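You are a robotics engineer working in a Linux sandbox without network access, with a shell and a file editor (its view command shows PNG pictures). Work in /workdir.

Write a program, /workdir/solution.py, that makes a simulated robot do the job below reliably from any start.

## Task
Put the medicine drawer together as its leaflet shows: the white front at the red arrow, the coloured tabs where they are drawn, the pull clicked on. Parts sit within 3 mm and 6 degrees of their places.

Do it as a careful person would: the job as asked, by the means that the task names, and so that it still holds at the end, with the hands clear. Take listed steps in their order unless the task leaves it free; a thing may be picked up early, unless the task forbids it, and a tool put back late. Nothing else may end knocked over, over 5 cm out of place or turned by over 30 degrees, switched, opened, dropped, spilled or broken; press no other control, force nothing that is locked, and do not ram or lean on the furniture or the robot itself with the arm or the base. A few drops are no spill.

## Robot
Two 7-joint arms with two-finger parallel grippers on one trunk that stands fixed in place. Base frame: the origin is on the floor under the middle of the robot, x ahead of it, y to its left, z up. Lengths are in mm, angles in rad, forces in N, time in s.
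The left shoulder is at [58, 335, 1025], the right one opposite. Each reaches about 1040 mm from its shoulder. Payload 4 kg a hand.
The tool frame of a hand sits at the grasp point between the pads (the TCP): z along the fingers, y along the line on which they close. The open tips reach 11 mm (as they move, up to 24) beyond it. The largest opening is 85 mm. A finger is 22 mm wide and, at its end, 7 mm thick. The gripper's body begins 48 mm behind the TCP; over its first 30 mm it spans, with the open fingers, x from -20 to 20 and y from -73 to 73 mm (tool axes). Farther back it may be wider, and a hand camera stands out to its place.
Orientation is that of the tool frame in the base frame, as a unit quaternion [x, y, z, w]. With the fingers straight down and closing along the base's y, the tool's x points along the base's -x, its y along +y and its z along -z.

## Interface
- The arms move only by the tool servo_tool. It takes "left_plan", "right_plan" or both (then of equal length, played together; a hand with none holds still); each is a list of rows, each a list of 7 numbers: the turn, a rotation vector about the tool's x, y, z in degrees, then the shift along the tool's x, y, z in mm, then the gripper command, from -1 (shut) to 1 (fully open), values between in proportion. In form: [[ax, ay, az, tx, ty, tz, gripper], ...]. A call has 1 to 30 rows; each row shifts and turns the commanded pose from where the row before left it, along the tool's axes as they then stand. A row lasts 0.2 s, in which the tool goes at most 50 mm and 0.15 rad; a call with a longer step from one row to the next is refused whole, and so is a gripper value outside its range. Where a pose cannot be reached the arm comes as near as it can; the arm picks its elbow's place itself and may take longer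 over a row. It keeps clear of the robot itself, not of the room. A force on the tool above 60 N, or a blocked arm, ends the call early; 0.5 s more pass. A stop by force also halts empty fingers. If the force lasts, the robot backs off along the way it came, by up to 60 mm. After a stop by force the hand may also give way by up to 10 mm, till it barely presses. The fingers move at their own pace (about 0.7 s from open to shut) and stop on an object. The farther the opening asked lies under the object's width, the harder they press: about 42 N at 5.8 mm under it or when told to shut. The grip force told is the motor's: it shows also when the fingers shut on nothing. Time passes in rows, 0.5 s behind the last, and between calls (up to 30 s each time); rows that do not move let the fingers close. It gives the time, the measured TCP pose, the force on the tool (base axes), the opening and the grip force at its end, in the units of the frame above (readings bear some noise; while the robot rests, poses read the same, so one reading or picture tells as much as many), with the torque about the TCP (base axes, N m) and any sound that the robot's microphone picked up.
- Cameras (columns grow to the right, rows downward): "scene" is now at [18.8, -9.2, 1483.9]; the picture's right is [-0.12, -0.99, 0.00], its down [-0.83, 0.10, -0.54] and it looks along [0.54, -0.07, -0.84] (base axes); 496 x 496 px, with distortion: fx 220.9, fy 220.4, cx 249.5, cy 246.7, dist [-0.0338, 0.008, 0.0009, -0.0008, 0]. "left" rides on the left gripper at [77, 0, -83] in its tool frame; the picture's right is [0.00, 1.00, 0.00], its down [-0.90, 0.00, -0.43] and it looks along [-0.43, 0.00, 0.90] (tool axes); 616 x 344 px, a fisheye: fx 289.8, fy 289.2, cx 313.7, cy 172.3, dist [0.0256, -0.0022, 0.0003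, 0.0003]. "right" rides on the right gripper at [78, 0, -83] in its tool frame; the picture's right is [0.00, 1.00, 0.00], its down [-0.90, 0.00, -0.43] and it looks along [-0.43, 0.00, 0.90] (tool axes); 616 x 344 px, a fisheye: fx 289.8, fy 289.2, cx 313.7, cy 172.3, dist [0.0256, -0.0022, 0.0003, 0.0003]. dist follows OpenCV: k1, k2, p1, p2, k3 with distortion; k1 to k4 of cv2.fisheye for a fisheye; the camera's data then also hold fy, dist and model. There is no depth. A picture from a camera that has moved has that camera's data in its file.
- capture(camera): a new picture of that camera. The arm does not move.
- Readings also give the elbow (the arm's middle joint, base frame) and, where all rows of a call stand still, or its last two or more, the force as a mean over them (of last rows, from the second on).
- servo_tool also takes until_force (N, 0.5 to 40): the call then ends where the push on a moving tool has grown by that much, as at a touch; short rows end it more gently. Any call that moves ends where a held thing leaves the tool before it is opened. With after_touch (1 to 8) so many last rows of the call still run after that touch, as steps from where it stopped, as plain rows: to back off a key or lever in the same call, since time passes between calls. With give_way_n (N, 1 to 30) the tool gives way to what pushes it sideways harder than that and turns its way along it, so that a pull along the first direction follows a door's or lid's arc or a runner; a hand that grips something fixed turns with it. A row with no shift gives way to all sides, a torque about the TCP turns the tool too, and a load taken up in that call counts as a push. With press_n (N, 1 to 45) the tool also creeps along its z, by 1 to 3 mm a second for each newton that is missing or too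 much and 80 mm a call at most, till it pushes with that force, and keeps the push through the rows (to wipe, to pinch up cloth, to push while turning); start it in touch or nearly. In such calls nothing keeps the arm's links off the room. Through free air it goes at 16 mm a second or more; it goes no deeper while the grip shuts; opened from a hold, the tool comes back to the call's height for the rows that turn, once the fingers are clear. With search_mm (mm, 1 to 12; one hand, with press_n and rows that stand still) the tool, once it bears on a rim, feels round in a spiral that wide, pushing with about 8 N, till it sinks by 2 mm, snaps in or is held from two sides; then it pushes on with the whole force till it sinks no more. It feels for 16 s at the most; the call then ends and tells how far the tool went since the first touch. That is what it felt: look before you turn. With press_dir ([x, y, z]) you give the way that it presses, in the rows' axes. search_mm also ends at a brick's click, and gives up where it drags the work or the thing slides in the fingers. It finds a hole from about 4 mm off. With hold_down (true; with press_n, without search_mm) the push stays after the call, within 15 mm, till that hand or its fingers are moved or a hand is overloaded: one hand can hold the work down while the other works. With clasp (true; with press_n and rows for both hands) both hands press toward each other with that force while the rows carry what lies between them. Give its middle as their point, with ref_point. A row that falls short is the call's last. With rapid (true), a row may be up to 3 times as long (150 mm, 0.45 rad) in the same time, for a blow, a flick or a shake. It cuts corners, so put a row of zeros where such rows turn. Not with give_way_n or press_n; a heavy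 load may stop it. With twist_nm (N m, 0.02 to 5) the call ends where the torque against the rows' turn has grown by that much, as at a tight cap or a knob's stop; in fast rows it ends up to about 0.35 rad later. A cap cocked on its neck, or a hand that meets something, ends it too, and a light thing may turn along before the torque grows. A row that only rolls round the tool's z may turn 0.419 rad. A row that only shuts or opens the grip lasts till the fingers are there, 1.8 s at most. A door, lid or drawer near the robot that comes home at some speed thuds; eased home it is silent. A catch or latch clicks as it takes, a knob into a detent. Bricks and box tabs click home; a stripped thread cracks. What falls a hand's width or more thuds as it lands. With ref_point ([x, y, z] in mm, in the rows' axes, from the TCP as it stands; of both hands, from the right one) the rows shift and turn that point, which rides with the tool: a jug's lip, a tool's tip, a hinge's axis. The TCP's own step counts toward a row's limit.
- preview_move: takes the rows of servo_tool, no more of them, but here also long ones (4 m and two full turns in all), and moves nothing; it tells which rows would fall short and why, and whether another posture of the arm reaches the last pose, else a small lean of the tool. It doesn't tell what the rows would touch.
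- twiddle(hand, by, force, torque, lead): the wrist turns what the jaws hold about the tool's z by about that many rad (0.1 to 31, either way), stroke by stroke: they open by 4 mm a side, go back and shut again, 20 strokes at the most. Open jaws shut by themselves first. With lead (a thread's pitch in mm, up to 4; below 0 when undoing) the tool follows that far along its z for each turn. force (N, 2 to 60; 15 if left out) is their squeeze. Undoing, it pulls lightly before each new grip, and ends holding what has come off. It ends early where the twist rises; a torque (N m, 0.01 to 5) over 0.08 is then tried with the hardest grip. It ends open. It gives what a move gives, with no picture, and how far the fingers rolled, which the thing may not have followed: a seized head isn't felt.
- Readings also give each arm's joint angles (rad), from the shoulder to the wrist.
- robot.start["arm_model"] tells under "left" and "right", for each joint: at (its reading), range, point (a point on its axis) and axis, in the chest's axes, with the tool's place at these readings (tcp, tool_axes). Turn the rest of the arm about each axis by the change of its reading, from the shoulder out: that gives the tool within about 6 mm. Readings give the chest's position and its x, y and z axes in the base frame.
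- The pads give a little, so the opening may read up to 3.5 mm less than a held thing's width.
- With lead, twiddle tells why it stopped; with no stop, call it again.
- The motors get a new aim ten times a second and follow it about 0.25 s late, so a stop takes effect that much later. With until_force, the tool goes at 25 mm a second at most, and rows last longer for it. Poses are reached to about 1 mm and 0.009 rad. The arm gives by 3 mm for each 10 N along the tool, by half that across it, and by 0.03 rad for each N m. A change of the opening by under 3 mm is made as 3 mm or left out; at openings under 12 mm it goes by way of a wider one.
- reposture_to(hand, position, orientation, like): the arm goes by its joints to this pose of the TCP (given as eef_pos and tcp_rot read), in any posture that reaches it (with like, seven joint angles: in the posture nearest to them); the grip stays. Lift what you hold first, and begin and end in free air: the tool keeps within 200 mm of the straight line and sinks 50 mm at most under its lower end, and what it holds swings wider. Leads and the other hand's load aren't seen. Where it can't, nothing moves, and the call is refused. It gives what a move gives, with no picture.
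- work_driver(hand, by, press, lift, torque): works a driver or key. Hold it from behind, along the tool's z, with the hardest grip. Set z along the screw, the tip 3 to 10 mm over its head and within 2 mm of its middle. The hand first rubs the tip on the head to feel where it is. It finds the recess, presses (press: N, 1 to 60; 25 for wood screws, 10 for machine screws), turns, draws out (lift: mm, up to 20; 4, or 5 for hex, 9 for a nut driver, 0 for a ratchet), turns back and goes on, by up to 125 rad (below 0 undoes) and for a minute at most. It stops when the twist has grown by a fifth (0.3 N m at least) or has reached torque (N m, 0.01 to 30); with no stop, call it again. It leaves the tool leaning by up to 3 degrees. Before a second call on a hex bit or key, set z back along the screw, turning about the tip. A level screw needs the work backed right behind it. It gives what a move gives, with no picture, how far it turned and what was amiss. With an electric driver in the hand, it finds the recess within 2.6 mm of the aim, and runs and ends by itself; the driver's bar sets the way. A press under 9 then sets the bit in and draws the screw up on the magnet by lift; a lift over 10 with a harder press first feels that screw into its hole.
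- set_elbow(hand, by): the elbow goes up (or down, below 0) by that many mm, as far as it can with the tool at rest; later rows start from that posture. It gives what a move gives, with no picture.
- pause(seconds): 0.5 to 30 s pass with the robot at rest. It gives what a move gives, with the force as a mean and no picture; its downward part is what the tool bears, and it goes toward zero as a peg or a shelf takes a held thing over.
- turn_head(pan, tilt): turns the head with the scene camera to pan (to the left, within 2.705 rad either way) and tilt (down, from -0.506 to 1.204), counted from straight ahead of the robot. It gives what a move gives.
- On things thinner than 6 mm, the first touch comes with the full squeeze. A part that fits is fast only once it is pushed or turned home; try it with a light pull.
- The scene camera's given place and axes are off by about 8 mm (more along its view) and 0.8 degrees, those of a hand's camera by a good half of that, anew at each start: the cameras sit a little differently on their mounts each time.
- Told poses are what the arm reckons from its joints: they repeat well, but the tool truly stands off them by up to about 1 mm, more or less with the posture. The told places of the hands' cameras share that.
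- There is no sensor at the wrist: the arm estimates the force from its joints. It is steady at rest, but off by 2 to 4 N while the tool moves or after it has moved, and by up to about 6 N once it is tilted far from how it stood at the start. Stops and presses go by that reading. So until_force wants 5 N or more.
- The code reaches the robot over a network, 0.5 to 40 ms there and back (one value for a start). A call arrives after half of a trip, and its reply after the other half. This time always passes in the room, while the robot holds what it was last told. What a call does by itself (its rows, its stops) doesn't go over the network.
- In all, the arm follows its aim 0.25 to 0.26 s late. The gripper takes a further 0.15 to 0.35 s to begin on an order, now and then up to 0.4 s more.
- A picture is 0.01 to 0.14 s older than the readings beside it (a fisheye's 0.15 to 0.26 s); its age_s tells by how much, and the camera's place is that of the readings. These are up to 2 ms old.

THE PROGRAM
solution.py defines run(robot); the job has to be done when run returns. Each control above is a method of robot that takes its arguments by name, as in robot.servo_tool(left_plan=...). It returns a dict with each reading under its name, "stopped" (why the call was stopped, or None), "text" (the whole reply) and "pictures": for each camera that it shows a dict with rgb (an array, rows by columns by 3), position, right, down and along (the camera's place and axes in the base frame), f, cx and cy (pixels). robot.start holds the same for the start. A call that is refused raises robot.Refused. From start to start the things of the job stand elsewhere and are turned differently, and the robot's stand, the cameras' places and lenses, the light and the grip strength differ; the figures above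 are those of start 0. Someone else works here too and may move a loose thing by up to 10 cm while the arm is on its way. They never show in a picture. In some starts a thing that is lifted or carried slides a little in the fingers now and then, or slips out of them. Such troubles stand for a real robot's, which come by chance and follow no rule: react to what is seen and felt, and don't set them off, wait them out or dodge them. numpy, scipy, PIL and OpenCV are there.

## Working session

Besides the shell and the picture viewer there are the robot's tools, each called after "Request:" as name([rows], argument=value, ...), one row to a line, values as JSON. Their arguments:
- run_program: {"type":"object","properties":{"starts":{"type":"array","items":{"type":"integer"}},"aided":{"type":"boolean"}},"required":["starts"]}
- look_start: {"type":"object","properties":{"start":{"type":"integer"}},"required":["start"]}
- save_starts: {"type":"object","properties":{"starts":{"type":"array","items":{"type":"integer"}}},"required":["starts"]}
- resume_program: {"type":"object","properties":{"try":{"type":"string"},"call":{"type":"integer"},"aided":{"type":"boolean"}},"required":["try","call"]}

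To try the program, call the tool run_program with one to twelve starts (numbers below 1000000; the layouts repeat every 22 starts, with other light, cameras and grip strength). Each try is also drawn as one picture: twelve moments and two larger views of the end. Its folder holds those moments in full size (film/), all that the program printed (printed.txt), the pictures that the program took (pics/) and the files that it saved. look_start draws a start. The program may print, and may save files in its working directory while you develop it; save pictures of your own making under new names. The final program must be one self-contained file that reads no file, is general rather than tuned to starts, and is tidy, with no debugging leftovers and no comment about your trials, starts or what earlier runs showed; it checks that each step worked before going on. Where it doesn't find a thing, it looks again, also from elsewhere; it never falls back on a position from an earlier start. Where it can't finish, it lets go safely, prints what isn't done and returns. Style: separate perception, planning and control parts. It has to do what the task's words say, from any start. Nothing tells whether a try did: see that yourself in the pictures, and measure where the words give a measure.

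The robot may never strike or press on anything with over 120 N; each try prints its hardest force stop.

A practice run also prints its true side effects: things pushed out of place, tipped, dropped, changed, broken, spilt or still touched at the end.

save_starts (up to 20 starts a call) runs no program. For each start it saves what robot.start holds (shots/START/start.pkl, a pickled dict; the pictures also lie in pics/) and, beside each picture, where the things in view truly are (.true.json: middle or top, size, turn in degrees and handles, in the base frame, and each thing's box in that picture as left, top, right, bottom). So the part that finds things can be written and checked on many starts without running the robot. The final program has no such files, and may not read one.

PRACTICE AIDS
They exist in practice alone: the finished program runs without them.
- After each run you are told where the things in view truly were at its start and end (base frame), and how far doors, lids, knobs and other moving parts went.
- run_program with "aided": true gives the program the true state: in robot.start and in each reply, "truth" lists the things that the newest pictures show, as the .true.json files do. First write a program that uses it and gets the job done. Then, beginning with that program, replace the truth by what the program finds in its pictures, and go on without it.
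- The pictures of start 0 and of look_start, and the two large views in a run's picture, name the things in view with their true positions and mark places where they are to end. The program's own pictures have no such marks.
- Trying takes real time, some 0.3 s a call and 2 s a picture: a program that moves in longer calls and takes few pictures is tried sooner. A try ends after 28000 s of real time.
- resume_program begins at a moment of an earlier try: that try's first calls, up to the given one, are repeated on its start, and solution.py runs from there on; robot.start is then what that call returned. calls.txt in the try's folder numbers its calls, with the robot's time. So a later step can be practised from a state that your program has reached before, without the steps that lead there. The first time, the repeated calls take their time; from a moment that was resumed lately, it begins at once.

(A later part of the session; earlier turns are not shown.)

```bash
cd /workdir && cat src/50_plan.py src/60_task.py; cat dev/hooks.py dev/build.sh dev/resume.sh dev/lib.py
```

```text
# ----------------------------------------------------------------------------
# Planning
# ----------------------------------------------------------------------------
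STANDOFF = 70.0                 # from where a hand looks at its grasp
HOVER = 6.0                     # over the mouth of the grooves
HANDOVER_COST = 5.0
ROOMS = ((22, 3.0, 0.0), (12, 2.0, 0.6), (7, 0.7, 1.6))     # spare opening, margin round the hand, cost


@dataclass
class Grasps:
    """Poses of the TCP in a part's frame, with the fingers' widths and a cost for each."""
    poses: np.ndarray
    widths: np.ndarray
    costs: np.ndarray

    def __getitem__(self, index):
        return Grasps(self.poses[index], self.widths[index], self.costs[index])

    def costing(self, costs):
        return Grasps(self.poses, self.widths, costs)

    def cheapest(self, count):
        """The indices of the cheapest grasps, and of as many spread over the dearer ones."""
        order = np.argsort(self.costs)[:np.isfinite(self.costs).sum()]
        return np.r_[order[:count], order[count::max(1, len(order) // count)]]


@dataclass
class Hold:
    """How an arm holds, or is to hold, a part."""
    arm: Arm
    part: Body
    grasp: np.ndarray
    width: float
    aligned: bool = True        # False where the part may still tip between the pads

    @property
    def grasps(self):
        return Grasps(self.grasp[None], np.array([self.width]), np.zeros(1))


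def pinches(shape, closing):
    """Ways to pinch a shape along one axis: (pose of the finger tips, width, cost, thickness if flush)."""
    u, v = (axis for axis in range(3) if axis != closing)
    counts = np.where(np.arange(3) == closing, 1, np.clip(np.ceil(2 * shape.size), 1, 100)).astype(int)
    cell = shape.size / counts
    cells = shape.low + (np.array(list(np.ndindex(*counts))) + 0.5) * cell
    flat = cells[:, None, [u, v]]
    inside = ((flat > shape.boxes[:, 0, [u, v]]) & (flat < shape.boxes[:, 1, [u, v]])).all(2)
    cells, inside = cells[inside.any(1)], inside[inside.any(1)]
    tops = np.where(inside, shape.boxes[:, 1, closing], -np.inf).max(1)
    bottoms = np.where(inside, shape.boxes[:, 0, closing], np.inf).min(1)
    thin, step = min(u, v, key=lambda axis: shape.size[axis]), 4 if shape.size.max() < 70 else 8
    for angle in np.radians(np.arange(0, 360, 15)):
        y, z = np.eye(3)[closing], np.cos(angle) * np.eye(3)[u] + np.sin(angle) * np.eye(3)[v]
        x = np.cross(y, z)
        across, along = (cells - shape.middle) @ x, (cells - shape.middle) @ z
        for side in step * np.arange(np.ceil(across.min() / step), across.max() / step):
            strip = np.flatnonzero(np.abs(across - side) < 11)
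            first, last = along[strip].min() - 0.3, along[strip].max() + 0.3
            tips = [(first + depth, 0.0) for depth in (6, 9, 13, 18, 25) if first + depth < last + 5]
            if shape.size[thin] < 12 and abs(z[thin]) > 0.45:       # with the tips flush with the far face
                room = shape.size[thin] / 2 - np.sign(z[thin]) * side * x[thin] - 11 * abs(x[thin])
                tips += [((room - less) / abs(z[thin]), shape.size[thin] * (less == 0.8 and abs(z[thin]) > 0.99))
                         for less in (0, 0.8, 1.6)]
            for tip, thickness in tips:
                pad = strip[along[strip] < tip]
                top, bottom = tops[pad].max(initial=-np.inf), bottoms[pad].min(initial=np.inf)
                touch = cells[pad[(tops[pad] > top - 0.3) & (bottoms[pad] < bottom + 0.3)]]
                area = len(touch) * cell[u] * cell[v]
                if area > 14:
                    lever, radius = length(touch.mean(0) - shape.middle), length(touch.std(0))
                    point = shape.middle + side * x + tip * z + ((top + bottom) / 2 - shape.middle[closing]) * y
                    yield pose(point, np.c_[x, y, z]), top - bottom, 90 / area + lever / radius / 8, thickness


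@functools.cache
def grasps_of(shape):
    """All grasps of a shape; a thin one may also be taken by its edges while it lies askew."""
    found = []
    for closing in np.flatnonzero(shape.size < OPEN - 8):
        for tips, width, cost, thickness in pinches(shape, closing):
            found.append((tips, width, cost))
            for roll in (-24, -16, -8, 8, 16, 24) if thickness else ():
                sine, cosine = np.abs(np.sin(np.radians(roll))), np.cos(np.radians(roll))
                askew = (tips @ pose((0.8 - thickness / 2) * Z, turn(roll * X))
                         @ pose(((width * sine + thickness * cosine) / 2 - 0.3) * Z))
                found.append((askew, width * cosine + thickness * sine, cost + abs(roll) / 10))
    tips, widths, costs = map(np.array, zip(*found))
    widths = widths.round(1)
    poses = tips @ pose(-tip_reach(widths)[:, None] * Z)
    grasps = Grasps(np.r_[poses, poses @ pose(R=turn(180 * Z))], np.tile(widths, 2), np.tile(costs, 2))
    itself = [Body("part", shape, np.eye(4))]
    return grasps[hand_clearance(grasps.poses, grasps.widths + 2.6, itself, 20, 1.0, 60) > 0]


def hand_clearance(poses, widths, bodies, *room):
    """How far hands of some widths stay from the bodies."""
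    found = np.zeros(len(poses))
    for width in np.unique(widths):
        found[widths == width] = clearance(hand_boxes(width, *room), poses[widths == width], bodies, 8.0)
    return found


def between_hands(given, taken):
    """How far a hand at each given grasp stays from one at each taken grasp, as they come and go."""
    found = np.full((len(given.costs), len(taken.costs)), -1.0)
    angles = angle_between(given.poses[:, None, :3, 2], taken.poses[:, :3, 2])
    for a, b in itertools.product(np.unique(given.widths), np.unique(taken.widths)):
        i, j = np.nonzero((angles > 55) & (angles < 155) & (given.widths == a)[:, None] & (taken.widths == b))
        found[i, j] = gaps(hand_boxes(b, 14, 0, STANDOFF), taken.poses[j], hand_boxes(a, 11, 0, STANDOFF), given.poses[i])
    return found


def tightness(gap, least):
    """The cost of a small gap."""
    return np.where(gap > least, 2 * np.exp(-np.maximum(gap - least, 0) / 1.8), np.inf)


def slant(poses):
    """The cost of fingers and a camera that do not point down."""
    look = poses[..., :3, :3] @ turn(-CAMERA_SLANT * Y) @ Z
    tilt = angle_between(poses[..., :3, 2], -Z)
    return np.where(tilt < 80, (tilt / 70) ** 2 + (angle_between(look, -Z) / 55) ** 2, np.inf)


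def camera_pose(eye, R):
    """The TCP's pose that puts the hand's camera at eye."""
    return pose(eye - R @ CAMERA, R)


def overhead(point, height, heading=0.0):
    """A pose from which the hand's camera looks straight down at a point."""
    return camera_pose(point + height * Z, hand_axes(heading, CAMERA_SLANT))


def parked(arm):
    return pose((470, arm.side * 430, 1030), hand_axes(-45 * arm.side, 25))


class GraspPlanner:
    """Chooses how to take a part so that it can be put in, if need be by way of the other hand."""

    def __init__(self, scene, arms):
        self.scene, self.arms = scene, arms

    def hand_at(self, arm, part, grasps):
        """The hand's poses for grasps of a part that stands or lies, leaned where it is far away."""
        poses = part.T @ grasps.poses
        pivots = carry(poses, tip_reach(grasps.widths.mean()) * Z)
        pivots[:, 2] = part.corners[:, 2].min()
        return arm.leaned(poses, pivots, REACH - 3.5)

    def takes(self, arm, part):
        """All grasps with the cost of taking the part so from where it is, and the spare openings."""
        grasps = grasps_of(part.shape)
        poses = self.hand_at(arm, part, grasps)
        lean = angle_between(poses[:, :3, 2], (part.T @ grasps.poses)[:, :3, 2])
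        costs = (grasps.costs + np.where(lean < 4, lean / 2, np.inf) + slant(poses) / 2
                 + (arm.strain(poses) + arm.strain(arm.leaned(backed(poses, STANDOFF)))) / 2)
        spares, extras = np.zeros(len(costs)), np.full(len(costs), np.inf)
        for spare, margin, extra in ROOMS:
            i = np.flatnonzero(np.isfinite(costs) & np.isinf(extras))
            i = i[hand_clearance(backed(poses[i], 0.4), grasps.widths[i], self.scene.obstacles(part),
                                 spare, margin, STANDOFF) > 0]
            spares[i], extras[i] = spare, extra
        return grasps.costing(costs + extras), spares

    def puts(self, arm, part, place, grasps):
        """For each grasp the cost of putting the part in, the symmetry used and how high it is let go."""
        shorts = [0.0] if place.clicks else np.arange(0, min(place.depth - 9, 11), 1.5)
        costs = np.full((len(grasps.costs), len(part.shape.symmetries), len(shorts)), np.inf)
        for s, symmetry in enumerate(part.shape.symmetries):
            seated = place.at() @ symmetry @ grasps.poses
            hover = place.at(place.depth + HOVER, place.aside) @ symmetry @ grasps.poses
            fixed = (arm.strain(seated) + arm.strain(hover)) / 2 + slant(seated) * (3 if place.clicks else 1)
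            fixed += 1.5 * np.exp(arm.side * 3 * seated[:, 1, 2])          # leaning its own way leaves the other room
            fixed += 1.5 * (np.abs(grasps.poses[:, 0, 1]) < 0.9)           # pads on the faces keep them upright
            fixed += (s > 0) * (0.5 if part in self.scene.strayed else 6)
            i = np.flatnonzero(np.isfinite(fixed + grasps.costs))
            for k, short in enumerate(shorts):
                gap = hand_clearance(shifted(seated[i], short * Z), grasps.widths[i],
                                     self.scene.obstacles(part), 11)
                costs[i, s, k] = fixed[i] + short / 3 + tightness(gap, 1.0)
                i = i[gap < 5]
        s, k = np.divmod(costs.reshape(len(costs), -1).argmin(1), len(shorts))
        return costs.min((1, 2)), s, np.asarray(shorts)[k]

    def finishing(self, arm, part, place, handovers):
        """The best grasps for an arm to be handed the part in, with so many hand-overs still to come."""
        grasps = grasps_of(part.shape)
        if not handovers:
            grasps = grasps.costing(grasps.costs + self.puts(arm, part, place, grasps)[0])
            return grasps[grasps.cheapest(120)]
        grasps, onward = grasps[grasps.cheapest(150)], self.finishing(arm.other, part, place, handovers - 1)
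        costs = (tightness(between_hands(grasps, onward), 2.5) + onward.costs).min(1, initial=np.inf)
        grasps = grasps.costing(grasps.costs + costs + HANDOVER_COST)
        return grasps[grasps.cheapest(120)]

    def meeting(self, arm, part, given, taken):
        """The cost and the part's pose for a hand-over, with the hands in a V over the board."""
        up, across = -unit(given[:3, 2] + taken[:3, 2]), arm.side * unit(taken[:3, 2] - given[:3, 2])
        R = turn(grid({3: (30, 15), 4: (45, 15), 5: (60, 15)})[:, 3:]) @ np.array([np.cross(across, up), across, up])
        point = carry(self.scene.board.T, (-90, np.clip(-self.scene.board.T[1, 3], -50, 50), 190))
        poses = pose(point, R) @ pose(-part.shape.middle)
        costs = np.where(arm.from_other(poses @ given, poses @ taken) > 40, 0.0, np.inf)
        for hand, grasp in ((arm, given), (arm.other, taken)):
            costs += hand.strain(poses @ grasp) + hand.strain(backed(poses @ grasp, STANDOFF))
            costs += (angle_between((poses @ grasp)[:, :3, 2], -Z) / 75) ** 4
        return costs.min() / 2, poses[costs.argmin()]

    def handover(self, arm, part, offered, onward):
        """The best of the offered grasps to hand over from: (cost, its index, the other's hold, meeting)."""
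        index, best = offered.cheapest(60), (np.inf, None, None, None)
        costs = offered.costs[index, None] + tightness(between_hands(offered[index], onward), 2.5) + onward.costs
        for pair in np.argsort(costs, axis=None)[:150]:
            i, j = np.unravel_index(pair, costs.shape)
            if costs[i, j] + HANDOVER_COST >= best[0]:
                break
            cost, T = self.meeting(arm, part, offered.poses[index[i]], onward.poses[j])
            if costs[i, j] + HANDOVER_COST + cost < best[0]:
                best = (costs[i, j] + HANDOVER_COST + cost, index[i],
                        Hold(arm.other, part, onward.poses[j], onward.widths[j]), T)
        return best

    def choose(self, part, place, offers):
        """Of the grasps {arm: grasps} the best: (arm, its index, the other's hold or None, meeting)."""
        plans = []
        for arm, offered in offers.items():
            costs = offered.costs + self.puts(arm, part, place, offered)[0]
            plans.append((costs.min(), arm, costs.argmin(), None, None))
        for later, good_enough in ((0, 10), (1, 25)):
            for arm, offered in offers.items():
                if min(plan[0] for plan in plans) > good_enough and np.isfinite(offered.costs).any():
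                    cost, *plan = self.handover(arm, part, offered, self.finishing(arm.other, part, place, later))
                    plans.append((cost, arm, *plan))
        note("plans", [plan[0] for plan in plans])
        cost, *plan = min(plans, key=lambda plan: plan[0])
        if np.isinf(cost):
            raise NoGrasp(f"there is no way to hold the {part.name}")
        return plan

    def take(self, part, place):
        """The hold in which to take a part, and the spare opening for it."""
        takes = {arm: self.takes(arm, part) for arm in self.arms}
        arm, i, _, _ = self.choose(part, place, {arm: takes[arm][0] for arm in self.arms})
        grasps, spares = takes[arm]
        aligned = np.abs(grasps.poses[i, :3, 1]).max() > 0.999 and part not in self.scene.strayed
        return Hold(arm, part, grasps.poses[i], grasps.widths[i], aligned), spares[i]


class NoGrasp(Trouble):
    """No hand can take a part as it lies."""


class MotionPlanner:
    """Finds free ways for the hands, and poses from which their cameras see well."""

    def __init__(self, scene, holds):
        self.scene, self.holds = scene, holds

    def pieces(self, arm):
        """The hand and its load, each as (boxes, pose in the tool's frame)."""
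        hold = self.holds.get(arm)
        if hold:
            return [(hand_boxes(hold.width), np.eye(4)), (hold.part.shape.boxes, inverse(hold.grasp))]
        return [(hand_boxes(min(arm.width, arm.opening), abs(arm.width - arm.opening)), np.eye(4))]

    def room(self, arm, poses):
        obstacles = self.scene.obstacles(*(hold.part for hold in self.holds.values()))
        return np.min([clearance(boxes, poses @ T, obstacles, 10.0) for boxes, T in self.pieces(arm)], axis=0)

    def apart(self, arm, poses, other_poses):
        """How far the two hands with their loads are from each other."""
        hands = [gaps(a, poses @ A, b, other_poses @ B) for a, A in self.pieces(arm) for b, B in self.pieces(arm.other)]
        return np.min(hands + [arm.from_other(poses, other_poses)], axis=0)

    def raised(self, arm, T, height):
        """A pose, lifted till the hand and its load are that high over the board."""
        lowest = min(carry(T @ local, box_corners(boxes))[..., 2].min() for boxes, local in self.pieces(arm))
        return arm.leaned(shifted(T, max(self.scene.level + height - lowest, 0) * Z), limit=REACH - 2)

    def is_free(self, arm, corners, lifted):
        """Whether the way through the corners can be gone; its lift and its descent may be tight."""
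        ends = self.room(arm, np.array([corners[0], corners[-1]]))
        for k, (a, b) in enumerate(zip(corners, corners[1:])):
            poses = np.array([a, *arm.line(a, b, 15.0)])
            least = 8.0
            if lifted and k in (0, len(corners) - 2):
                least = min(least, ends[int(k > 0)] - 1.5)
            slacks = arm.slacks(poses)
            if ((slacks < np.minimum(slacks[[0, -1]].min(0), 0) - 5).any()
                    or np.abs(np.diff(arm.joints(poses)[3])).max() > 90 or self.room(arm, poses).min() < least):
                return False
        return True

    def ways(self, arm, target):
        """Free paths to a pose: straight or over the things, then with a swerve to the arm's own side."""
        start = arm.T
        if near(start, target, 1, 0.5):
            yield np.array([start])
        for swerves in ((0, 0), (0, 1), (1, 0), (1, 1), None):
            for height in (-np.inf, 90, 130, 190):
                up, over = self.raised(arm, start, height), self.raised(arm, target, height)
                wide = [arm.leaned(shifted(T, (-30, arm.side * 120, 0))) for T in (up, over)]
                middle = list(itertools.compress(wide, swerves)) if swerves else [parked(arm)]
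                corners = [start, *([up] * (height > 0)), *middle, *([over] * (height > 0)), target]
                if self.is_free(arm, corners, height > 0):
                    yield arm.path(corners[1:])
                    break

    def together(self, arm, target, other_target):
        """Paths for both hands on which they stay apart; one may have to wait for the other."""
        found, seen = [], {arm: [], arm.other: []}
        for a, b in itertools.zip_longest(self.ways(arm, target), self.ways(arm.other, other_target)):
            seen[arm] += [a] * (a is not None)
            seen[arm.other] += [b] * (b is not None)
            for a, b in itertools.product(seen[arm], seen[arm.other]):
                for delay in (0, 6, -6, len(a), -len(b)):
                    count = max(len(a) + max(-delay, 0), len(b) + max(delay, 0))
                    A, B = (path[np.clip(np.arange(count) - max(wait, 0), 0, len(path) - 1)]
                            for path, wait in ((a, -delay), (b, delay)))
                    apart = self.apart(arm, A, B)
                    if apart.min() > min(18, apart[0] - 2, apart[-1] - 2):
                        found.append((count, {arm: A, arm.other: B}))
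            if found:
                return min(found, key=lambda paths: paths[0])[1]
        return None

    def outlooks(self, arm, point, distance):
        """Poses in reach from which a hand's camera looks at a point, their costs, and the lines of sight."""
        angles = np.arange(0, 360, 20)
        heading, tilt, roll, farther = (v.reshape(-1, 1) for v in np.meshgrid(angles, (30, 42, 54), angles, (0, 40, 80)))
        R = hand_axes(heading, tilt) @ turn(roll * Z)
        poses = camera_pose(point - (distance + farther) * R[:, :, 2], R @ turn((CAMERA_SLANT - 6) * Y))
        costs = arm.strain(poses) + (((tilt - 40) / 20) ** 2 + farther / 80)[:, 0]
        i = np.flatnonzero(np.isfinite(costs))
        i = i[clearance(hand_boxes(OPEN), poses[i], self.scene.obstacles(), 20.0) > 15]
        return poses[i], costs[i], R[i, :, 2]

    def shares_seen(self, poses, points, things):
        """The share of the points that an open hand's camera sees from each pose."""
        fingers = hand_boxes(OPEN)[:8]
        return np.array([in_sight(carry(T, CAMERA), points, things + [(fingers, T)]).mean() for T in poses])

    def watch(self, hold, T, lowest):
        """Where the free hand best watches a held part at T, which is then lowered to lowest."""
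        arm, shape, holder = hold.arm.other, hold.part.shape, T @ hold.grasp
        poses, costs, sights = self.outlooks(arm, carry(T, 8 * Z), 160 + 0.45 * shape.size.max())
        for other in (shifted(holder, 50 * Z), holder, lowest @ hold.grasp):
            apart = np.minimum(arm.from_other(poses, other), gaps(hand_boxes(OPEN), poses, hand_boxes(hold.width, 11), other))
            costs = costs + tightness(apart / 10, 2.4) / 2
        costs += 4 * (1 - np.abs(sights @ holder[:3, 1])) + 0.4 * (sights[:, 0] < 0)
        best = np.argsort(costs)[:min(40, np.isfinite(costs).sum())]
        if not len(best):
            return parked(arm)
        things = [body.thing for body in self.scene.bodies(hold.part)] + [(hand_boxes(hold.width), holder)]
        points = carry(T, shape.points[::len(shape.points) // 80])
        return poses[best[(costs[best] - 4 * self.shares_seen(poses[best], points, things)).argmin()]]

    def close_ups(self, arms, part, count=3):
        """Arms and poses for close looks at a loose part from several sides."""
        things = [body.thing for body in self.scene.bodies(part)]
        points = carry(part.T, part.shape.points[::len(part.shape.points) // 60])
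        options = []
        for arm in arms:
            poses, costs, sights = self.outlooks(arm, part.middle, 165 + 0.3 * part.shape.size.max())
            i = np.argsort(costs)[:250]
            costs = costs[i] - 4 * self.shares_seen(poses[i], points, things)
            options += [[cost, arm, T, unit(sight[:2])] for T, cost, sight in zip(poses[i], costs, sights[i])]
        chosen = []
        for _ in range(count if options else 0):
            _, arm, T, side = min(options, key=lambda option: option[0])
            chosen.append((arm, T))
            for option in options:
                option[0] += 5 * max(option[3] @ side, 0) ** 2
        return chosen


def run(robot): pass


# ---- dev hooks
import pickle as _pk, traceback as _tb
np.set_printoptions(precision=2, suppress=True, linewidth=220, legacy='1.25')
_st = {'n': 0, 'rig': None, 'calls': 0}
def _fmt(a):
    if isinstance(a, (float, np.floating)): return '%.2f' % a
    if isinstance(a, (list, tuple)): return '[' + ' '.join(_fmt(b) for b in a) + ']'
    if isinstance(a, np.ndarray): return _fmt([float(b) for b in a.ravel()]) if a.ndim else '%.2f' % a
    return str(a)[:int(300)]
def note(*a):
    with open('log.txt', 'a') as f: print('%6.1f' % (_st['rig'].readings['clock'] if _st['rig'] else 0), *[_fmt(b) for b in a], file=f)
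def overlay(view, bodies, s=2):
    im = np.clip((view.rgb[..., ::-1] / 255) ** 0.85 * 255, 0, 255).astype(np.uint8)
    im = cv2.resize(im, None, fx=s, fy=s, interpolation=cv2.INTER_CUBIC)
    for e in visible_edges(view, bodies):
        e.match(2); px, _ = e.locate()
        for p, o, w in zip((px + 0.5) * s - 0.5, e.offsets, e.weights):
            cv2.circle(im, (int(p[0] * 8), int(p[1] * 8)), 5, (255, 0, 255) if abs(o) < 0.8 and w > 0.2 else (0, 0, 255), -1, cv2.LINE_AA, 3)
    return im
def show(tag, views, bodies):
    _st['n'] += 1
    rec = dict(views=[{k: (v.astype(np.uint8) if k == 'rgb' else v) for k, v in w.__dict__.items() if k != 'smooth'} for w in views], bodies={b.name: b.T for b in bodies})
    _pk.dump(rec, open('v%03d_%s.pkl' % (_st['n'], tag), 'wb')); note('  [v%03d_%s]' % (_st['n'], tag))
_init = Rig.__init__
def _init2(self, robot):
    if _STATE: robot.start.setdefault('arm_model', _STATE['arm_model'])
    _init(self, robot); _st['rig'] = self
Rig.__init__ = _init2
_call = Rig.call
def _call2(self, name, **k):
    r = _call(self, name, **k); _st['calls'] += 1
    odd = [l for l in r['text'].split('\n') if l.strip() != 'taken' and not any(l.startswith(p) for p in ('clock', 'left_', 'right_', 'chest', 'head', 'pictures', 'left joints', 'right joints', 'capture taken'))]
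    if odd: note('    >', name, ' | '.join(odd))
    return r
Rig.call = _call2
_run = run
def run(robot):
    try: _run(robot)
    except Exception: note(_tb.format_exc()[-300:]); print(_tb.format_exc()[-250:])
_STATE = None
def checkpoint(job):
    rec = dict(bodies={b.name: (b.local.tolist(), b.base.name if b.base else None) for b in job.bodies}, mounts=[a.mount.tolist() for a in job.rig.arms], openings=[a.opening for a in job.rig.arms], shoulders=[a.shoulder.tolist() for a in job.rig.arms], arm_model=job.rig.readings['arm_model'], extra=getattr(job, 'places', None))
    _pk.dump(rec, open('state_%d.pkl' % _st['calls'], 'wb')); note('checkpoint at call', _st['calls'])
def restore(job):
    if _STATE is None: return False
    shapes = {'board': BOARD, 'carcass': CARCASS, **{n: s[0] for n, s in STANDS.items()}}
    B = {n: Body(n, shapes[n], np.array(l)) for n, (l, b) in _STATE['bodies'].items()}
    for n, (l, b) in _STATE['bodies'].items(): B[n].base = B.get(b)
    job.board, job.carcass = B.pop('board'), B.pop('carcass'); job.parts = B
    if _STATE['extra']: job.places = _STATE['extra']
    for a, m, o in zip(job.rig.arms, _STATE['mounts'], _STATE['openings']): a.mount[:] = m; a.opening = o
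    return True
#!/bin/bash
cd /workdir; cat src/*.py dev/hooks.py "$@" > solution.py; python3 -m py_compile solution.py
#!/bin/bash
# resume.sh RUN CALL [extra files]
cd /workdir; f=$(ls runs/$1*/state_$2.pkl | head -1)
python3 -c "
import pickle,numpy as np
np.set_printoptions(legacy='1.25',precision=10)
print('from numpy import array\n_STATE =',pickle.load(open('$f','rb')));print('_st[\"calls\"] = $2')" > /tmp/state.py
shift; shift; dev/build.sh /tmp/state.py "$@"
import sys, glob, pickle, os, time
sys.path.insert(0,'/workdir')
_files=sorted(glob.glob('/workdir/src/*.py'))
for _f in _files+['/workdir/dev/hooks.py']:
    exec(compile(open(_f).read(),_f,'exec'))
_old={'near short divider':'first short divider','middle short divider':'second short divider','far short divider':'third short divider'}
def load(path):
    rec=pickle.load(open(path,'rb'))
    views=[]
    for d in rec['views']:
        v=View.__new__(View); v.__dict__.update(d); v.rgb=v.rgb.astype(np.float32); v.smooth=cv2.GaussianBlur(v.rgb,(0,0),0.7); views.append(v)
    shapes={'board':(BOARD,'green'),'carcass':(CARCASS,'wood'),'stands':(STANDS,'brown'),**PARTS}
    bodies={}
    for n,T in rec['bodies'].items():
        n=_old.get(n,n)
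        if n in shapes: bodies[n]=Body(n,shapes[n][0],T,colour=shapes[n][1])
    if 'stands' not in bodies: bodies['stands']=Body('stands',STANDS,bodies['board'].T,colour='brown')
    return views,bodies
def vload(run,n): return load(glob.glob('/workdir/runs/%s*/v%03d*'%(run,n))[0])
fmt=_fmt
def note(*a): print(*[_fmt(b) for b in a])
def show(*a): pass
```

```bash
cd /workdir && cat old/src_proto/60_task.py; cat dev/t7.py dev/sim.py
```

```text
# ----------------------------------------------------------------------------
# The job
# ----------------------------------------------------------------------------
FLAT = 0.01
ON_BOARD = (3, 3, FLAT, FLAT, FLAT, 2)
IN_STAND = (0.5, 3, 0.3, 0.2, 2, 0.4)
IN_HAND = (1.0, 2, 2, 2, 0.4, 0.4)
SHAKE = grid({0: (4, 0.5), 1: (4, 0.5), 2: (2, 1)})
SEATED = (0.3, 0.3, 0.15, 0.1, 0.4, 0.2)


class Job:
    def __init__(self, robot):
        self.rig = Rig(robot)
        self.parts = {}
        self.board = self.carcass = None

    @property
    def bodies(self):
        return [self.board, self.carcass, *self.parts.values()]

    def on(self, base):
        return [body for body in self.bodies if base in body.chain]

    def parked(self, arm):
        T = pose((470, arm.side * 430, 1030), hand_axes(-45 * arm.side, 25))
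        return T

    def survey(self):
        rig = self.rig
        rig.travel({arm: [self.parked(arm)] for arm in rig.arms})
        rig.call("turn_head", pan=0.0, tilt=0.85)
        view = rig.look()
        score, T = find_board(view)
        kit = Body("kit", kit_shape(), T)
        fit([view], [kit], {kit: (30, 30, 30, FLAT, FLAT, 5)}, (5, 4, 3, 2), (3, 3, 3, 0.3, 0.3, 0.3))
        note("board", score, kit.T[:3, 3])
        views = []
        stations = [((-70, 160, 0), 340, 0), ((-70, 140, 0), 270, -90)]
        for k, ((x, y, z), height, heading) in enumerate(stations):
            rig.travel({arm: [arm.within_reach(overhead(carry(kit.T, (x, arm.side * y, z)), height, arm.side * heading))]
                        for arm in rig.arms}, rest=2)
            for arm in rig.arms:
                view = rig.look(arm)
                reach = 36 if k == 0 else 14
                nudge(view, [view], [kit], [kit], grid({0: (reach, 2), 1: (reach, 2), 2: (reach / 2, reach / 4), 5: (1.5, 1.5) if k == 0 else None}))
                fit([view], [kit], {}, (5, 4, 3, 2), (30, 30, 30, 2, 2, 2))
                note("view", arm.name, difference(np.eye(4), view.error), support([view], [kit], [kit]))
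                views.append(view)
            fit(views, [kit], {kit: (30, 30, 30, FLAT, FLAT, 5)}, (2, 2), mounts=True)
        note("kit", difference(np.eye(4), kit.T), [difference(np.eye(4), a.mount) for a in rig.arms])
        self.board = Body("board", BOARD, kit.T)
        self.carcass = Body("carcass", CARCASS, kit.T)
        self.parts = {name: Body(name, shape, home, self.board) for name, (shape, home) in STANDS.items()}
        note("supports", [support(views, self.bodies, [b]) for b in self.bodies])
        show("survey", views, self.bodies)

    def raised(self, arm, T, height):
        return arm.within_reach(shifted(T, max(0, self.board.T[2, 3] + height - T[2, 3]) * Z))

    def pick(self, arm, part, grasp, thickness):
        rig, other = self.rig, self.rig.other(arm)
        arm.opening = thickness + 22
        above = self.raised(arm, part.T @ grasp, 125)
        rig.travel({arm: [self.raised(arm, arm.T, 150), self.raised(arm, above, 150), above],
                    other: [self.raised(other, other.T, 150), self.parked(other)]}, rest=2)
        view = rig.look(arm)
        nudge(view, [view], self.bodies, self.on(self.board), SHAKE)
        fit([view], self.bodies, {part: IN_STAND}, wanted=self.on(self.board))
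        show("pick", [view], self.bodies)
        seen = view.told @ view.mount @ inverse(view.T)
        T = part.T @ grasp
        T[:3, 3] = carry(seen, T[:3, 3])
        sup = support([view], self.bodies, [part])
        note("PICK", part.name, sup, difference(STANDS[part.name][1], part.local), T[:3, 3] - (part.T @ grasp)[:3, 3])
        if sup < 0.5:
            raise Trouble(f"the {part.name} is not in its stand")
        foot = part.T[:3, 3]
        while arm.stretch(shifted(T, 12 * Z)) > REACH:
            T = turned_about(T, foot, -0.25 * Y)
        arm.move(arm.within_reach(shifted(T, 28 * Z), REACH))
        stopped = arm.move(T, until_force=10)
        arm.settle(T, 0.5, 1)
        arm.grip(0)
        note("gripped", stopped, arm.width, arm.read("grasp_force"), arm.read("ft_force"), difference(T, arm.T), arm.stretch(T))
        stopped = arm.move(shifted(T, 18 * Z), until_force=20)
        note("lifted", stopped, arm.width, arm.read("ft_force"))

    def lock(self, views):
        drawer = self.on(self.carcass)
        for view in views:
            nudge(view, [view], self.bodies, drawer, SHAKE)
        fit(views, self.bodies, {self.carcass: ON_BOARD}, wanted=drawer)
        return drawer

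    def measure(self, arm, part, grasp, base):
        rig = self.rig
        views = [rig.look(arm), rig.look(rig.other(arm))]
        part.put(arm.T @ inverse(grasp))
        expected = part.T.copy()
        drawer = self.lock(views)
        nudge(part, views, self.bodies, [part], grid({0: (2, 0.5), 1: (8, 0.5), 2: (8, 0.5), 3: (6, 1)}))
        free = {**dict.fromkeys(drawer, SEATED), part: IN_HAND, self.carcass: ON_BOARD}
        fit(views, self.bodies, free, (2, 1.5), wanted=drawer + [part])
        note("measure", [support([v], self.bodies, [part]) for v in views], difference(expected, part.T), "carcass", [support([v], self.bodies, drawer) for v in views], difference(np.eye(4), self.carcass.T)[[0, 1, 5]])
        show("hover", views, self.bodies)
        return inverse(part.T) @ arm.T

    def insert(self, arm, part, grasp, base, local, depth, watch, thickness, short=0.0, click=False):
        rig, other = self.rig, self.rig.other(arm)

        def place(height=0.0):
            return shifted(base.T @ local, height * Z)
        hover = place(depth + 5) @ grasp
        rig.heard = ""
        height = 85 + grasp[2, 3]
        other.opening = 0
        note("carry from", arm.T[:3, 3], "to", hover[:3, 3])
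        arm.travel(self.raised(arm, arm.T, height), rest=1)
        rig.travel({arm: [self.raised(arm, hover, height), hover], other: [other.within_reach(watch)]}, step=30, rest=2)
        if arm.width < thickness - 1.5:
            raise Trouble(f"the {part.name} fell")
        for attempt in range(4):
            for _ in range(3):
                grasp = self.measure(arm, part, grasp, base)
                miss = difference(place(depth + 2), part.T)
                entry = place(depth + 2) @ grasp
                arm.settle(entry)
                note("miss", miss, "settled", difference(place(depth + 2), arm.T @ inverse(grasp)), arm.stretch(entry))
                if np.abs(miss[[0, 1]]).max() < 2.0 and np.abs(miss[3:]).max() < 1.5:
                    break
            stopped = arm.move(shifted(entry, -7 * Z), step=1.0, until_force=6)
            note("enter", bool(stopped), difference(place(depth), arm.T @ inverse(grasp)), arm.read("ft_force"))
            if not stopped:
                stopped = arm.move(shifted(entry, -(depth + 2 + (-short if short else 3)) * Z), until_force=10)
                gap = difference(place(), arm.T @ inverse(grasp))
                note("down", bool(stopped), gap, arm.read("ft_force"), arm.read("moment"))
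                if click:
                    for force in (15, 25, 35, 45):
                        if "snap" in rig.heard:
                            break
                        arm.press(-Z, force, [np.zeros(6)] * 8)
                        gap = difference(place(), arm.T @ inverse(grasp))
                        note("press", force, gap, arm.read("ft_force"))
                if gap[2] < 3 + short:
                    break
            arm.move(shifted(entry, 2 * Z), rest=1)
        arm.grip(thickness + 9)
        part.put(local, base)
        arm.move(arm.within_reach(shifted(arm.T, 30 * Z), REACH), step=15, rest=2)
        views = [rig.look(arm), rig.look(other)]
        drawer = self.lock(views)
        nudge(part, views, self.bodies, [part], grid({2: (3, 0.5), 1: (2, 1)}))
        fit(views, self.bodies, {part: (0.5, 0.5, 2, 1, 1, 0.5), self.carcass: ON_BOARD}, wanted=drawer)
        show("done", views, self.bodies)
        note("SEATED", difference(local, part.local), support(views, self.bodies, [part]))
        checkpoint(self)

    def assemble(self):
        rig, P, C = self.rig, self.parts, self.carcass

        def fit_in(name, arm, base, local, depth, grasp, thickness, **k):
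            if P[name].base is not self.board:
                return
            kx, ky = C.T[:3, 0], C.T[:3, 1]
            point = shifted(base.T @ local, (depth + 10) * Z)[:3, 3]
            if P[name].shape is LONG:
                watch = watching(point, ky, -kx, 1.15)
            else:
                watch = watching(point, -kx, -arm.side * ky)
            if C not in base.chain:
                return
            try:
                self.pick(arm, P[name], grasp, thickness)
                self.insert(arm, P[name], grasp, base, local, depth, watch, thickness, **k)
            except Trouble as trouble:
                print(trouble)
                note("TROUBLE", trouble)
                P[name].put(pose((0, 0, 0)))
                for y, height, heading in ((160, 340, 0), (140, 270, -90)):
                    rig.left.opening = rig.right.opening = OPEN
                    rig.travel({a: [self.raised(a, a.T, 170), a.within_reach(overhead(carry(C.T, (-70, a.side * y, 0)), height, a.side * heading))]
                                for a in rig.arms}, rest=2)
                    show("lost", [rig.look(a) for a in rig.arms], self.bodies)

        L, R = rig.left, rig.right
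        arm = L if C.T[1, 3] > 0 else R
        fit_in("back", arm, C, pose((100, 0, FLOOR)), 50, face_grasp(25, 55, 50, arm.side), 8)
        fit_in("front", L, C, pose((-100, 0, FLOOR)), 50, face_grasp(0, 58, 25, 1), 8)
        fit_in("long divider", R, C, pose((0, 0, FLOOR), LENGTHWISE), 50, face_grasp(-15, 52, 25, 1), 4)
        fit_in("near short divider", L, C, pose((50, 0, FLOOR)), 50, face_grasp(32, 52, 35, 1), 4)
        fit_in("middle short divider", L, C, pose((0, 0, FLOOR)), 50, face_grasp(32, 52, 30, 1), 4)
        fit_in("far short divider", L, C, pose((-50, 0, FLOOR)), 50, face_grasp(32, 52, 22, 1), 4)
        fit_in("red tab", R, P["far short divider"], pose((0, 36, 32)), 14, tip_grasp(0, 20, 25, -1), 10.8)
        fit_in("yellow tab", R, P["middle short divider"], pose((0, -36, 32)), 14, tip_grasp(0, 20, 25, -1), 10.8)
        fit_in("blue tab", R, P["near short divider"], pose((0, 36, 32)), 14, tip_grasp(0, 21, 40, -1), 10.8)
        fit_in("pull", R, P["front"], pose((0, 0, 30.6)), 18, tip_grasp(0, 25, 15, -1), 14.6, click=True)
        fit_in("name plate", R, P["pull"], pose((-8.75, 0, 4.2)), 21, tip_grasp(0, 28, 5, -1), 2, short=9)


def run(robot):
    job = Job(robot)
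    if not restore(job):
        job.survey()
    job.assemble()
from sim import *
for sh in (BACK,FRONT,LONG,SHORT,TAB,PULL,PLATE):
    t=time.time(); g=grasps_of(sh); print(len(g.costs),len(np.unique(g.widths)),'%.1f'%(time.time()-t),end=' | ')
print()
for b in (70,-80):
    rig,S,pl=world(b); G=GraspPlanner(S,rig.arms); holds={}; M=MotionPlanner(S,holds)
    for n,p in pl.items():
        part=S.parts[n]; t=time.time(); h,sp=G.take(part,p); t1=time.time()
        c,s,short=G.puts(h.arm,part,p,h.grasps); holds[h.arm]=h
        T=p.at(p.depth+HOVER,p.aside); W=M.watch(h,T,p.at()); t2=time.time()
        setarm(h.arm,shifted(G.hand_at(h.arm,part,h.grasps)[0],18*Z)); setarm(h.arm.other,parked(h.arm.other))
        r=M.together(h.arm,T@h.grasp,W)
        print(n[:8],desc(h),sp,s,short,'eye',fmt((carry(W,CAMERA)-T[:3,3]).round()),r and len(r[h.arm]),'%.1f %.1f %.1f'%(t1-t,t2-t1,time.time()-t2))
        holds.clear(); part.put(p.local,p.base)
# a fake rig for offline planner tests
from lib import *
class FakeRobot:
    def __init__(s): s.start=pickle.load(open('/workdir/shots/0/start.pkl','rb'))
def setarm(arm,T,w=None):
    arm.rig.readings[arm.name+'_eef_pos']=T[:3,3]; arm.rig.readings[arm.name+'_tcp_rot']=Rotation.from_matrix(T[:3,:3]).as_quat()
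    if w is not None: arm.rig.readings[arm.name+'_width']=w; arm.opening=w
def world(b):
    rig=Rig(FakeRobot()); S=Scene(pose((690,b,751))); P=S.parts; C=S.carcass
    for a in rig.arms: setarm(a,parked(a))
    pl={'back':Place(C,pose((100,0,5)),50),'front':Place(C,pose((-100,0,5)),50),'long divider':Place(C,pose((0,0,5),LENGTHWISE),50),
     'first short divider':Place(C,pose((50,0,5)),50),'second short divider':Place(C,pose((0,0,5)),50),'third short divider':Place(C,pose((-50,0,5)),50),
     'red tab':Place(P['third short divider'],pose((0,36,32)),14),'yellow tab':Place(P['second short divider'],pose((0,-36,32)),14),'blue tab':Place(P['first short divider'],pose((0,36,32)),14),
     'pull':Place(P['front'],pose((0,0,30.6)),18,clicks=True),'name plate':Place(P['pull'],pose((-8.75,0,4.2)),21,-4)}
    return rig,S,pl
def desc(h):
    g=h.grasp; return '%s w%.1f tip%s z%s x%s'%(h.arm.name[0],h.width,fmt(carry(g,tip_reach(h.width)*Z).round(0)),fmt(g[:3,2]),fmt(g[:3,0].round(1)))
```

```bash
cd /workdir/dev && timeout 500 python3 t7.py
```

```text
7716 5 0.3 | 7610 9 0.3 | 7994 5 0.3 | 6500 5 0.3 | 6744 8 0.3 | 7558 10 0.4 | 5824 9 0.3 | 
plans [3.07 11.18]
back l w8.0 tip[0.00 38.00 40.00] z[0.00 -0.71 -0.71] x[0.00 -0.70 0.70] 22.0 [0] [0.] eye [-172.00 63.00 141.00] 19 0.2 0.1 0.1
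plans [1.32 1.27]
front r w8.0 tip[0.00 18.00 36.00] z[0.00 0.50 -0.87] x[0.00 0.90 0.50] 22.0 [0] [0.] eye [-172.00 -63.00 141.00] None 0.3 0.1 0.3
plans [2.13 2.14]
long div l w4.0 tip[0.00 0.00 25.00] z[0.00 -0.26 -0.97] x[0.00 -1.00 0.30] 22.0 [0] [0.] eye [-35.00 -198.00 154.00] 12 0.6 0.1 0.0
plans [1.42 2.06]
first sh l w4.0 tip[0.00 -33.00 29.00] z[0.00 -0.50 -0.87] x[0.00 -0.90 0.50] 22.0 [0] [0.] eye [-202.00 74.00 164.00] 16 0.5 0.1 0.0
plans [1.42 6.18]
second s l w4.0 tip[0.00 -33.00 29.00] z[0.00 -0.50 -0.87] x[0.00 -0.90 0.50] 22.0 [0] [0.] eye [-202.00 74.00 164.00] 17 0.5 0.1 0.1
plans [2.95 inf]
third sh l w4.0 tip[0.00 -24.00 25.00] z[0.00 -0.26 -0.97] x[0.00 -1.00 0.30] 22.0 [0] [0.] eye [-172.00 63.00 141.00] 19 0.4 0.1 0.1
plans [1.54 1.54]
red tab l w10.8 tip[0.00 -2.00 13.00] z[0.00 -0.50 -0.87] x[0.00 -0.90 0.50] 22.0 [0] [0.] eye [-173.00 0.00 134.00] None 0.4 0.1 0.3
plans [1.94 1.52]
yellow t r w10.8 tip[0.00 2.00 13.00] z[0.00 0.50 -0.87] x[0.00 0.90 0.50] 22.0 [0] [0.] eye [-193.00 -70.00 158.00] 18 0.3 0.1 0.1
plans [5.86 3.15]
blue tab r w10.8 tip[0.00 6.00 27.00] z[0.00 0.71 -0.71] x[0.00 0.70 0.70] 22.0 [0] [0.] eye [-163.00 59.00 134.00] 48 0.2 0.1 0.0
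plans [1.99 2.01]
pull l w14.6 tip[0.00 -2.00 29.00] z[0.00 -0.26 -0.97] x[0.00 -1.00 0.30] 22.0 [0] [0.] eye [-143.00 52.00 118.00] 33 0.3 0.1 0.1
plans [6.16 5.61]
name pla r w2.0 tip[0.00 8.00 33.00] z[0.00 0.26 -0.97] x[0.00 1.00 0.30] 22.0 [0] [7.5] eye [-139.00 -50.00 115.00] None 0.8 0.2 0.3
plans [inf 3.10]
back r w8.0 tip[0.00 -14.00 39.00] z[0.00 0.71 -0.71] x[0.00 0.70 0.70] 12.0 [0] [0.] eye [-172.00 -63.00 141.00] 19 0.2 0.1 0.1
plans [1.29 1.27]
front r w8.0 tip[0.00 1.00 30.00] z[0.00 0.26 -0.97] x[0.00 1.00 0.30] 22.0 [0] [0.] eye [-172.00 -63.00 141.00] 19 0.3 0.1 0.1
plans [2.38 2.21]
long div r w4.0 tip[0.00 -0.00 21.00] z[0.00 -0.00 -1.00] x[0.00 -1.00 0.00] 22.0 [0] [0.] eye [-35.00 198.00 154.00] 13 0.5 0.1 0.0
plans [1.44 1.38]
first sh r w4.0 tip[0.00 33.00 29.00] z[0.00 0.50 -0.87] x[0.00 0.90 0.50] 22.0 [0] [0.] eye [-172.00 -63.00 141.00] 17 0.4 0.1 0.0
plans [1.39 1.65]
second s l w4.0 tip[0.00 -33.00 29.00] z[0.00 -0.50 -0.87] x[0.00 -0.90 0.50] 22.0 [0] [0.] eye [-202.00 74.00 164.00] None 0.4 0.1 0.3
plans [2.92 inf]
third sh l w4.0 tip[0.00 -33.00 29.00] z[0.00 -0.50 -0.87] x[0.00 -0.90 0.50] 22.0 [0] [0.] eye [-202.00 74.00 164.00] None 0.2 0.1 0.3
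plans [2.15 1.57]
red tab r w10.8 tip[0.00 2.00 13.00] z[0.00 0.50 -0.87] x[0.00 0.90 0.50] 22.0 [0] [0.] eye [-193.00 -70.00 158.00] None 0.4 0.1 0.3
plans [7.11 1.57]
yellow t r w10.8 tip[0.00 2.00 13.00] z[0.00 0.50 -0.87] x[0.00 0.90 0.50] 22.0 [0] [0.] eye [-206.00 0.00 158.00] None 0.3 0.1 0.3
plans [inf 3.16]
blue tab r w10.8 tip[0.00 2.00 22.00] z[0.00 0.26 -0.97] x[0.00 1.00 0.30] 22.0 [0] [0.] eye [-193.00 -70.00 158.00] 15 0.2 0.1 0.0
plans [2.07 2.03]
pull r w14.6 tip[0.00 2.00 29.00] z[0.00 0.26 -0.97] x[0.00 1.00 0.30] 22.0 [0] [0.] eye [-143.00 -52.00 118.00] 33 0.3 0.1 0.1
plans [7.73 5.64]
name pla r w2.0 tip[0.00 8.00 33.00] z[0.00 0.26 -0.97] x[0.00 1.00 0.30] 22.0 [0] [7.5] eye [-139.00 -50.00 115.00] 34 0.7 0.2 0.1
```

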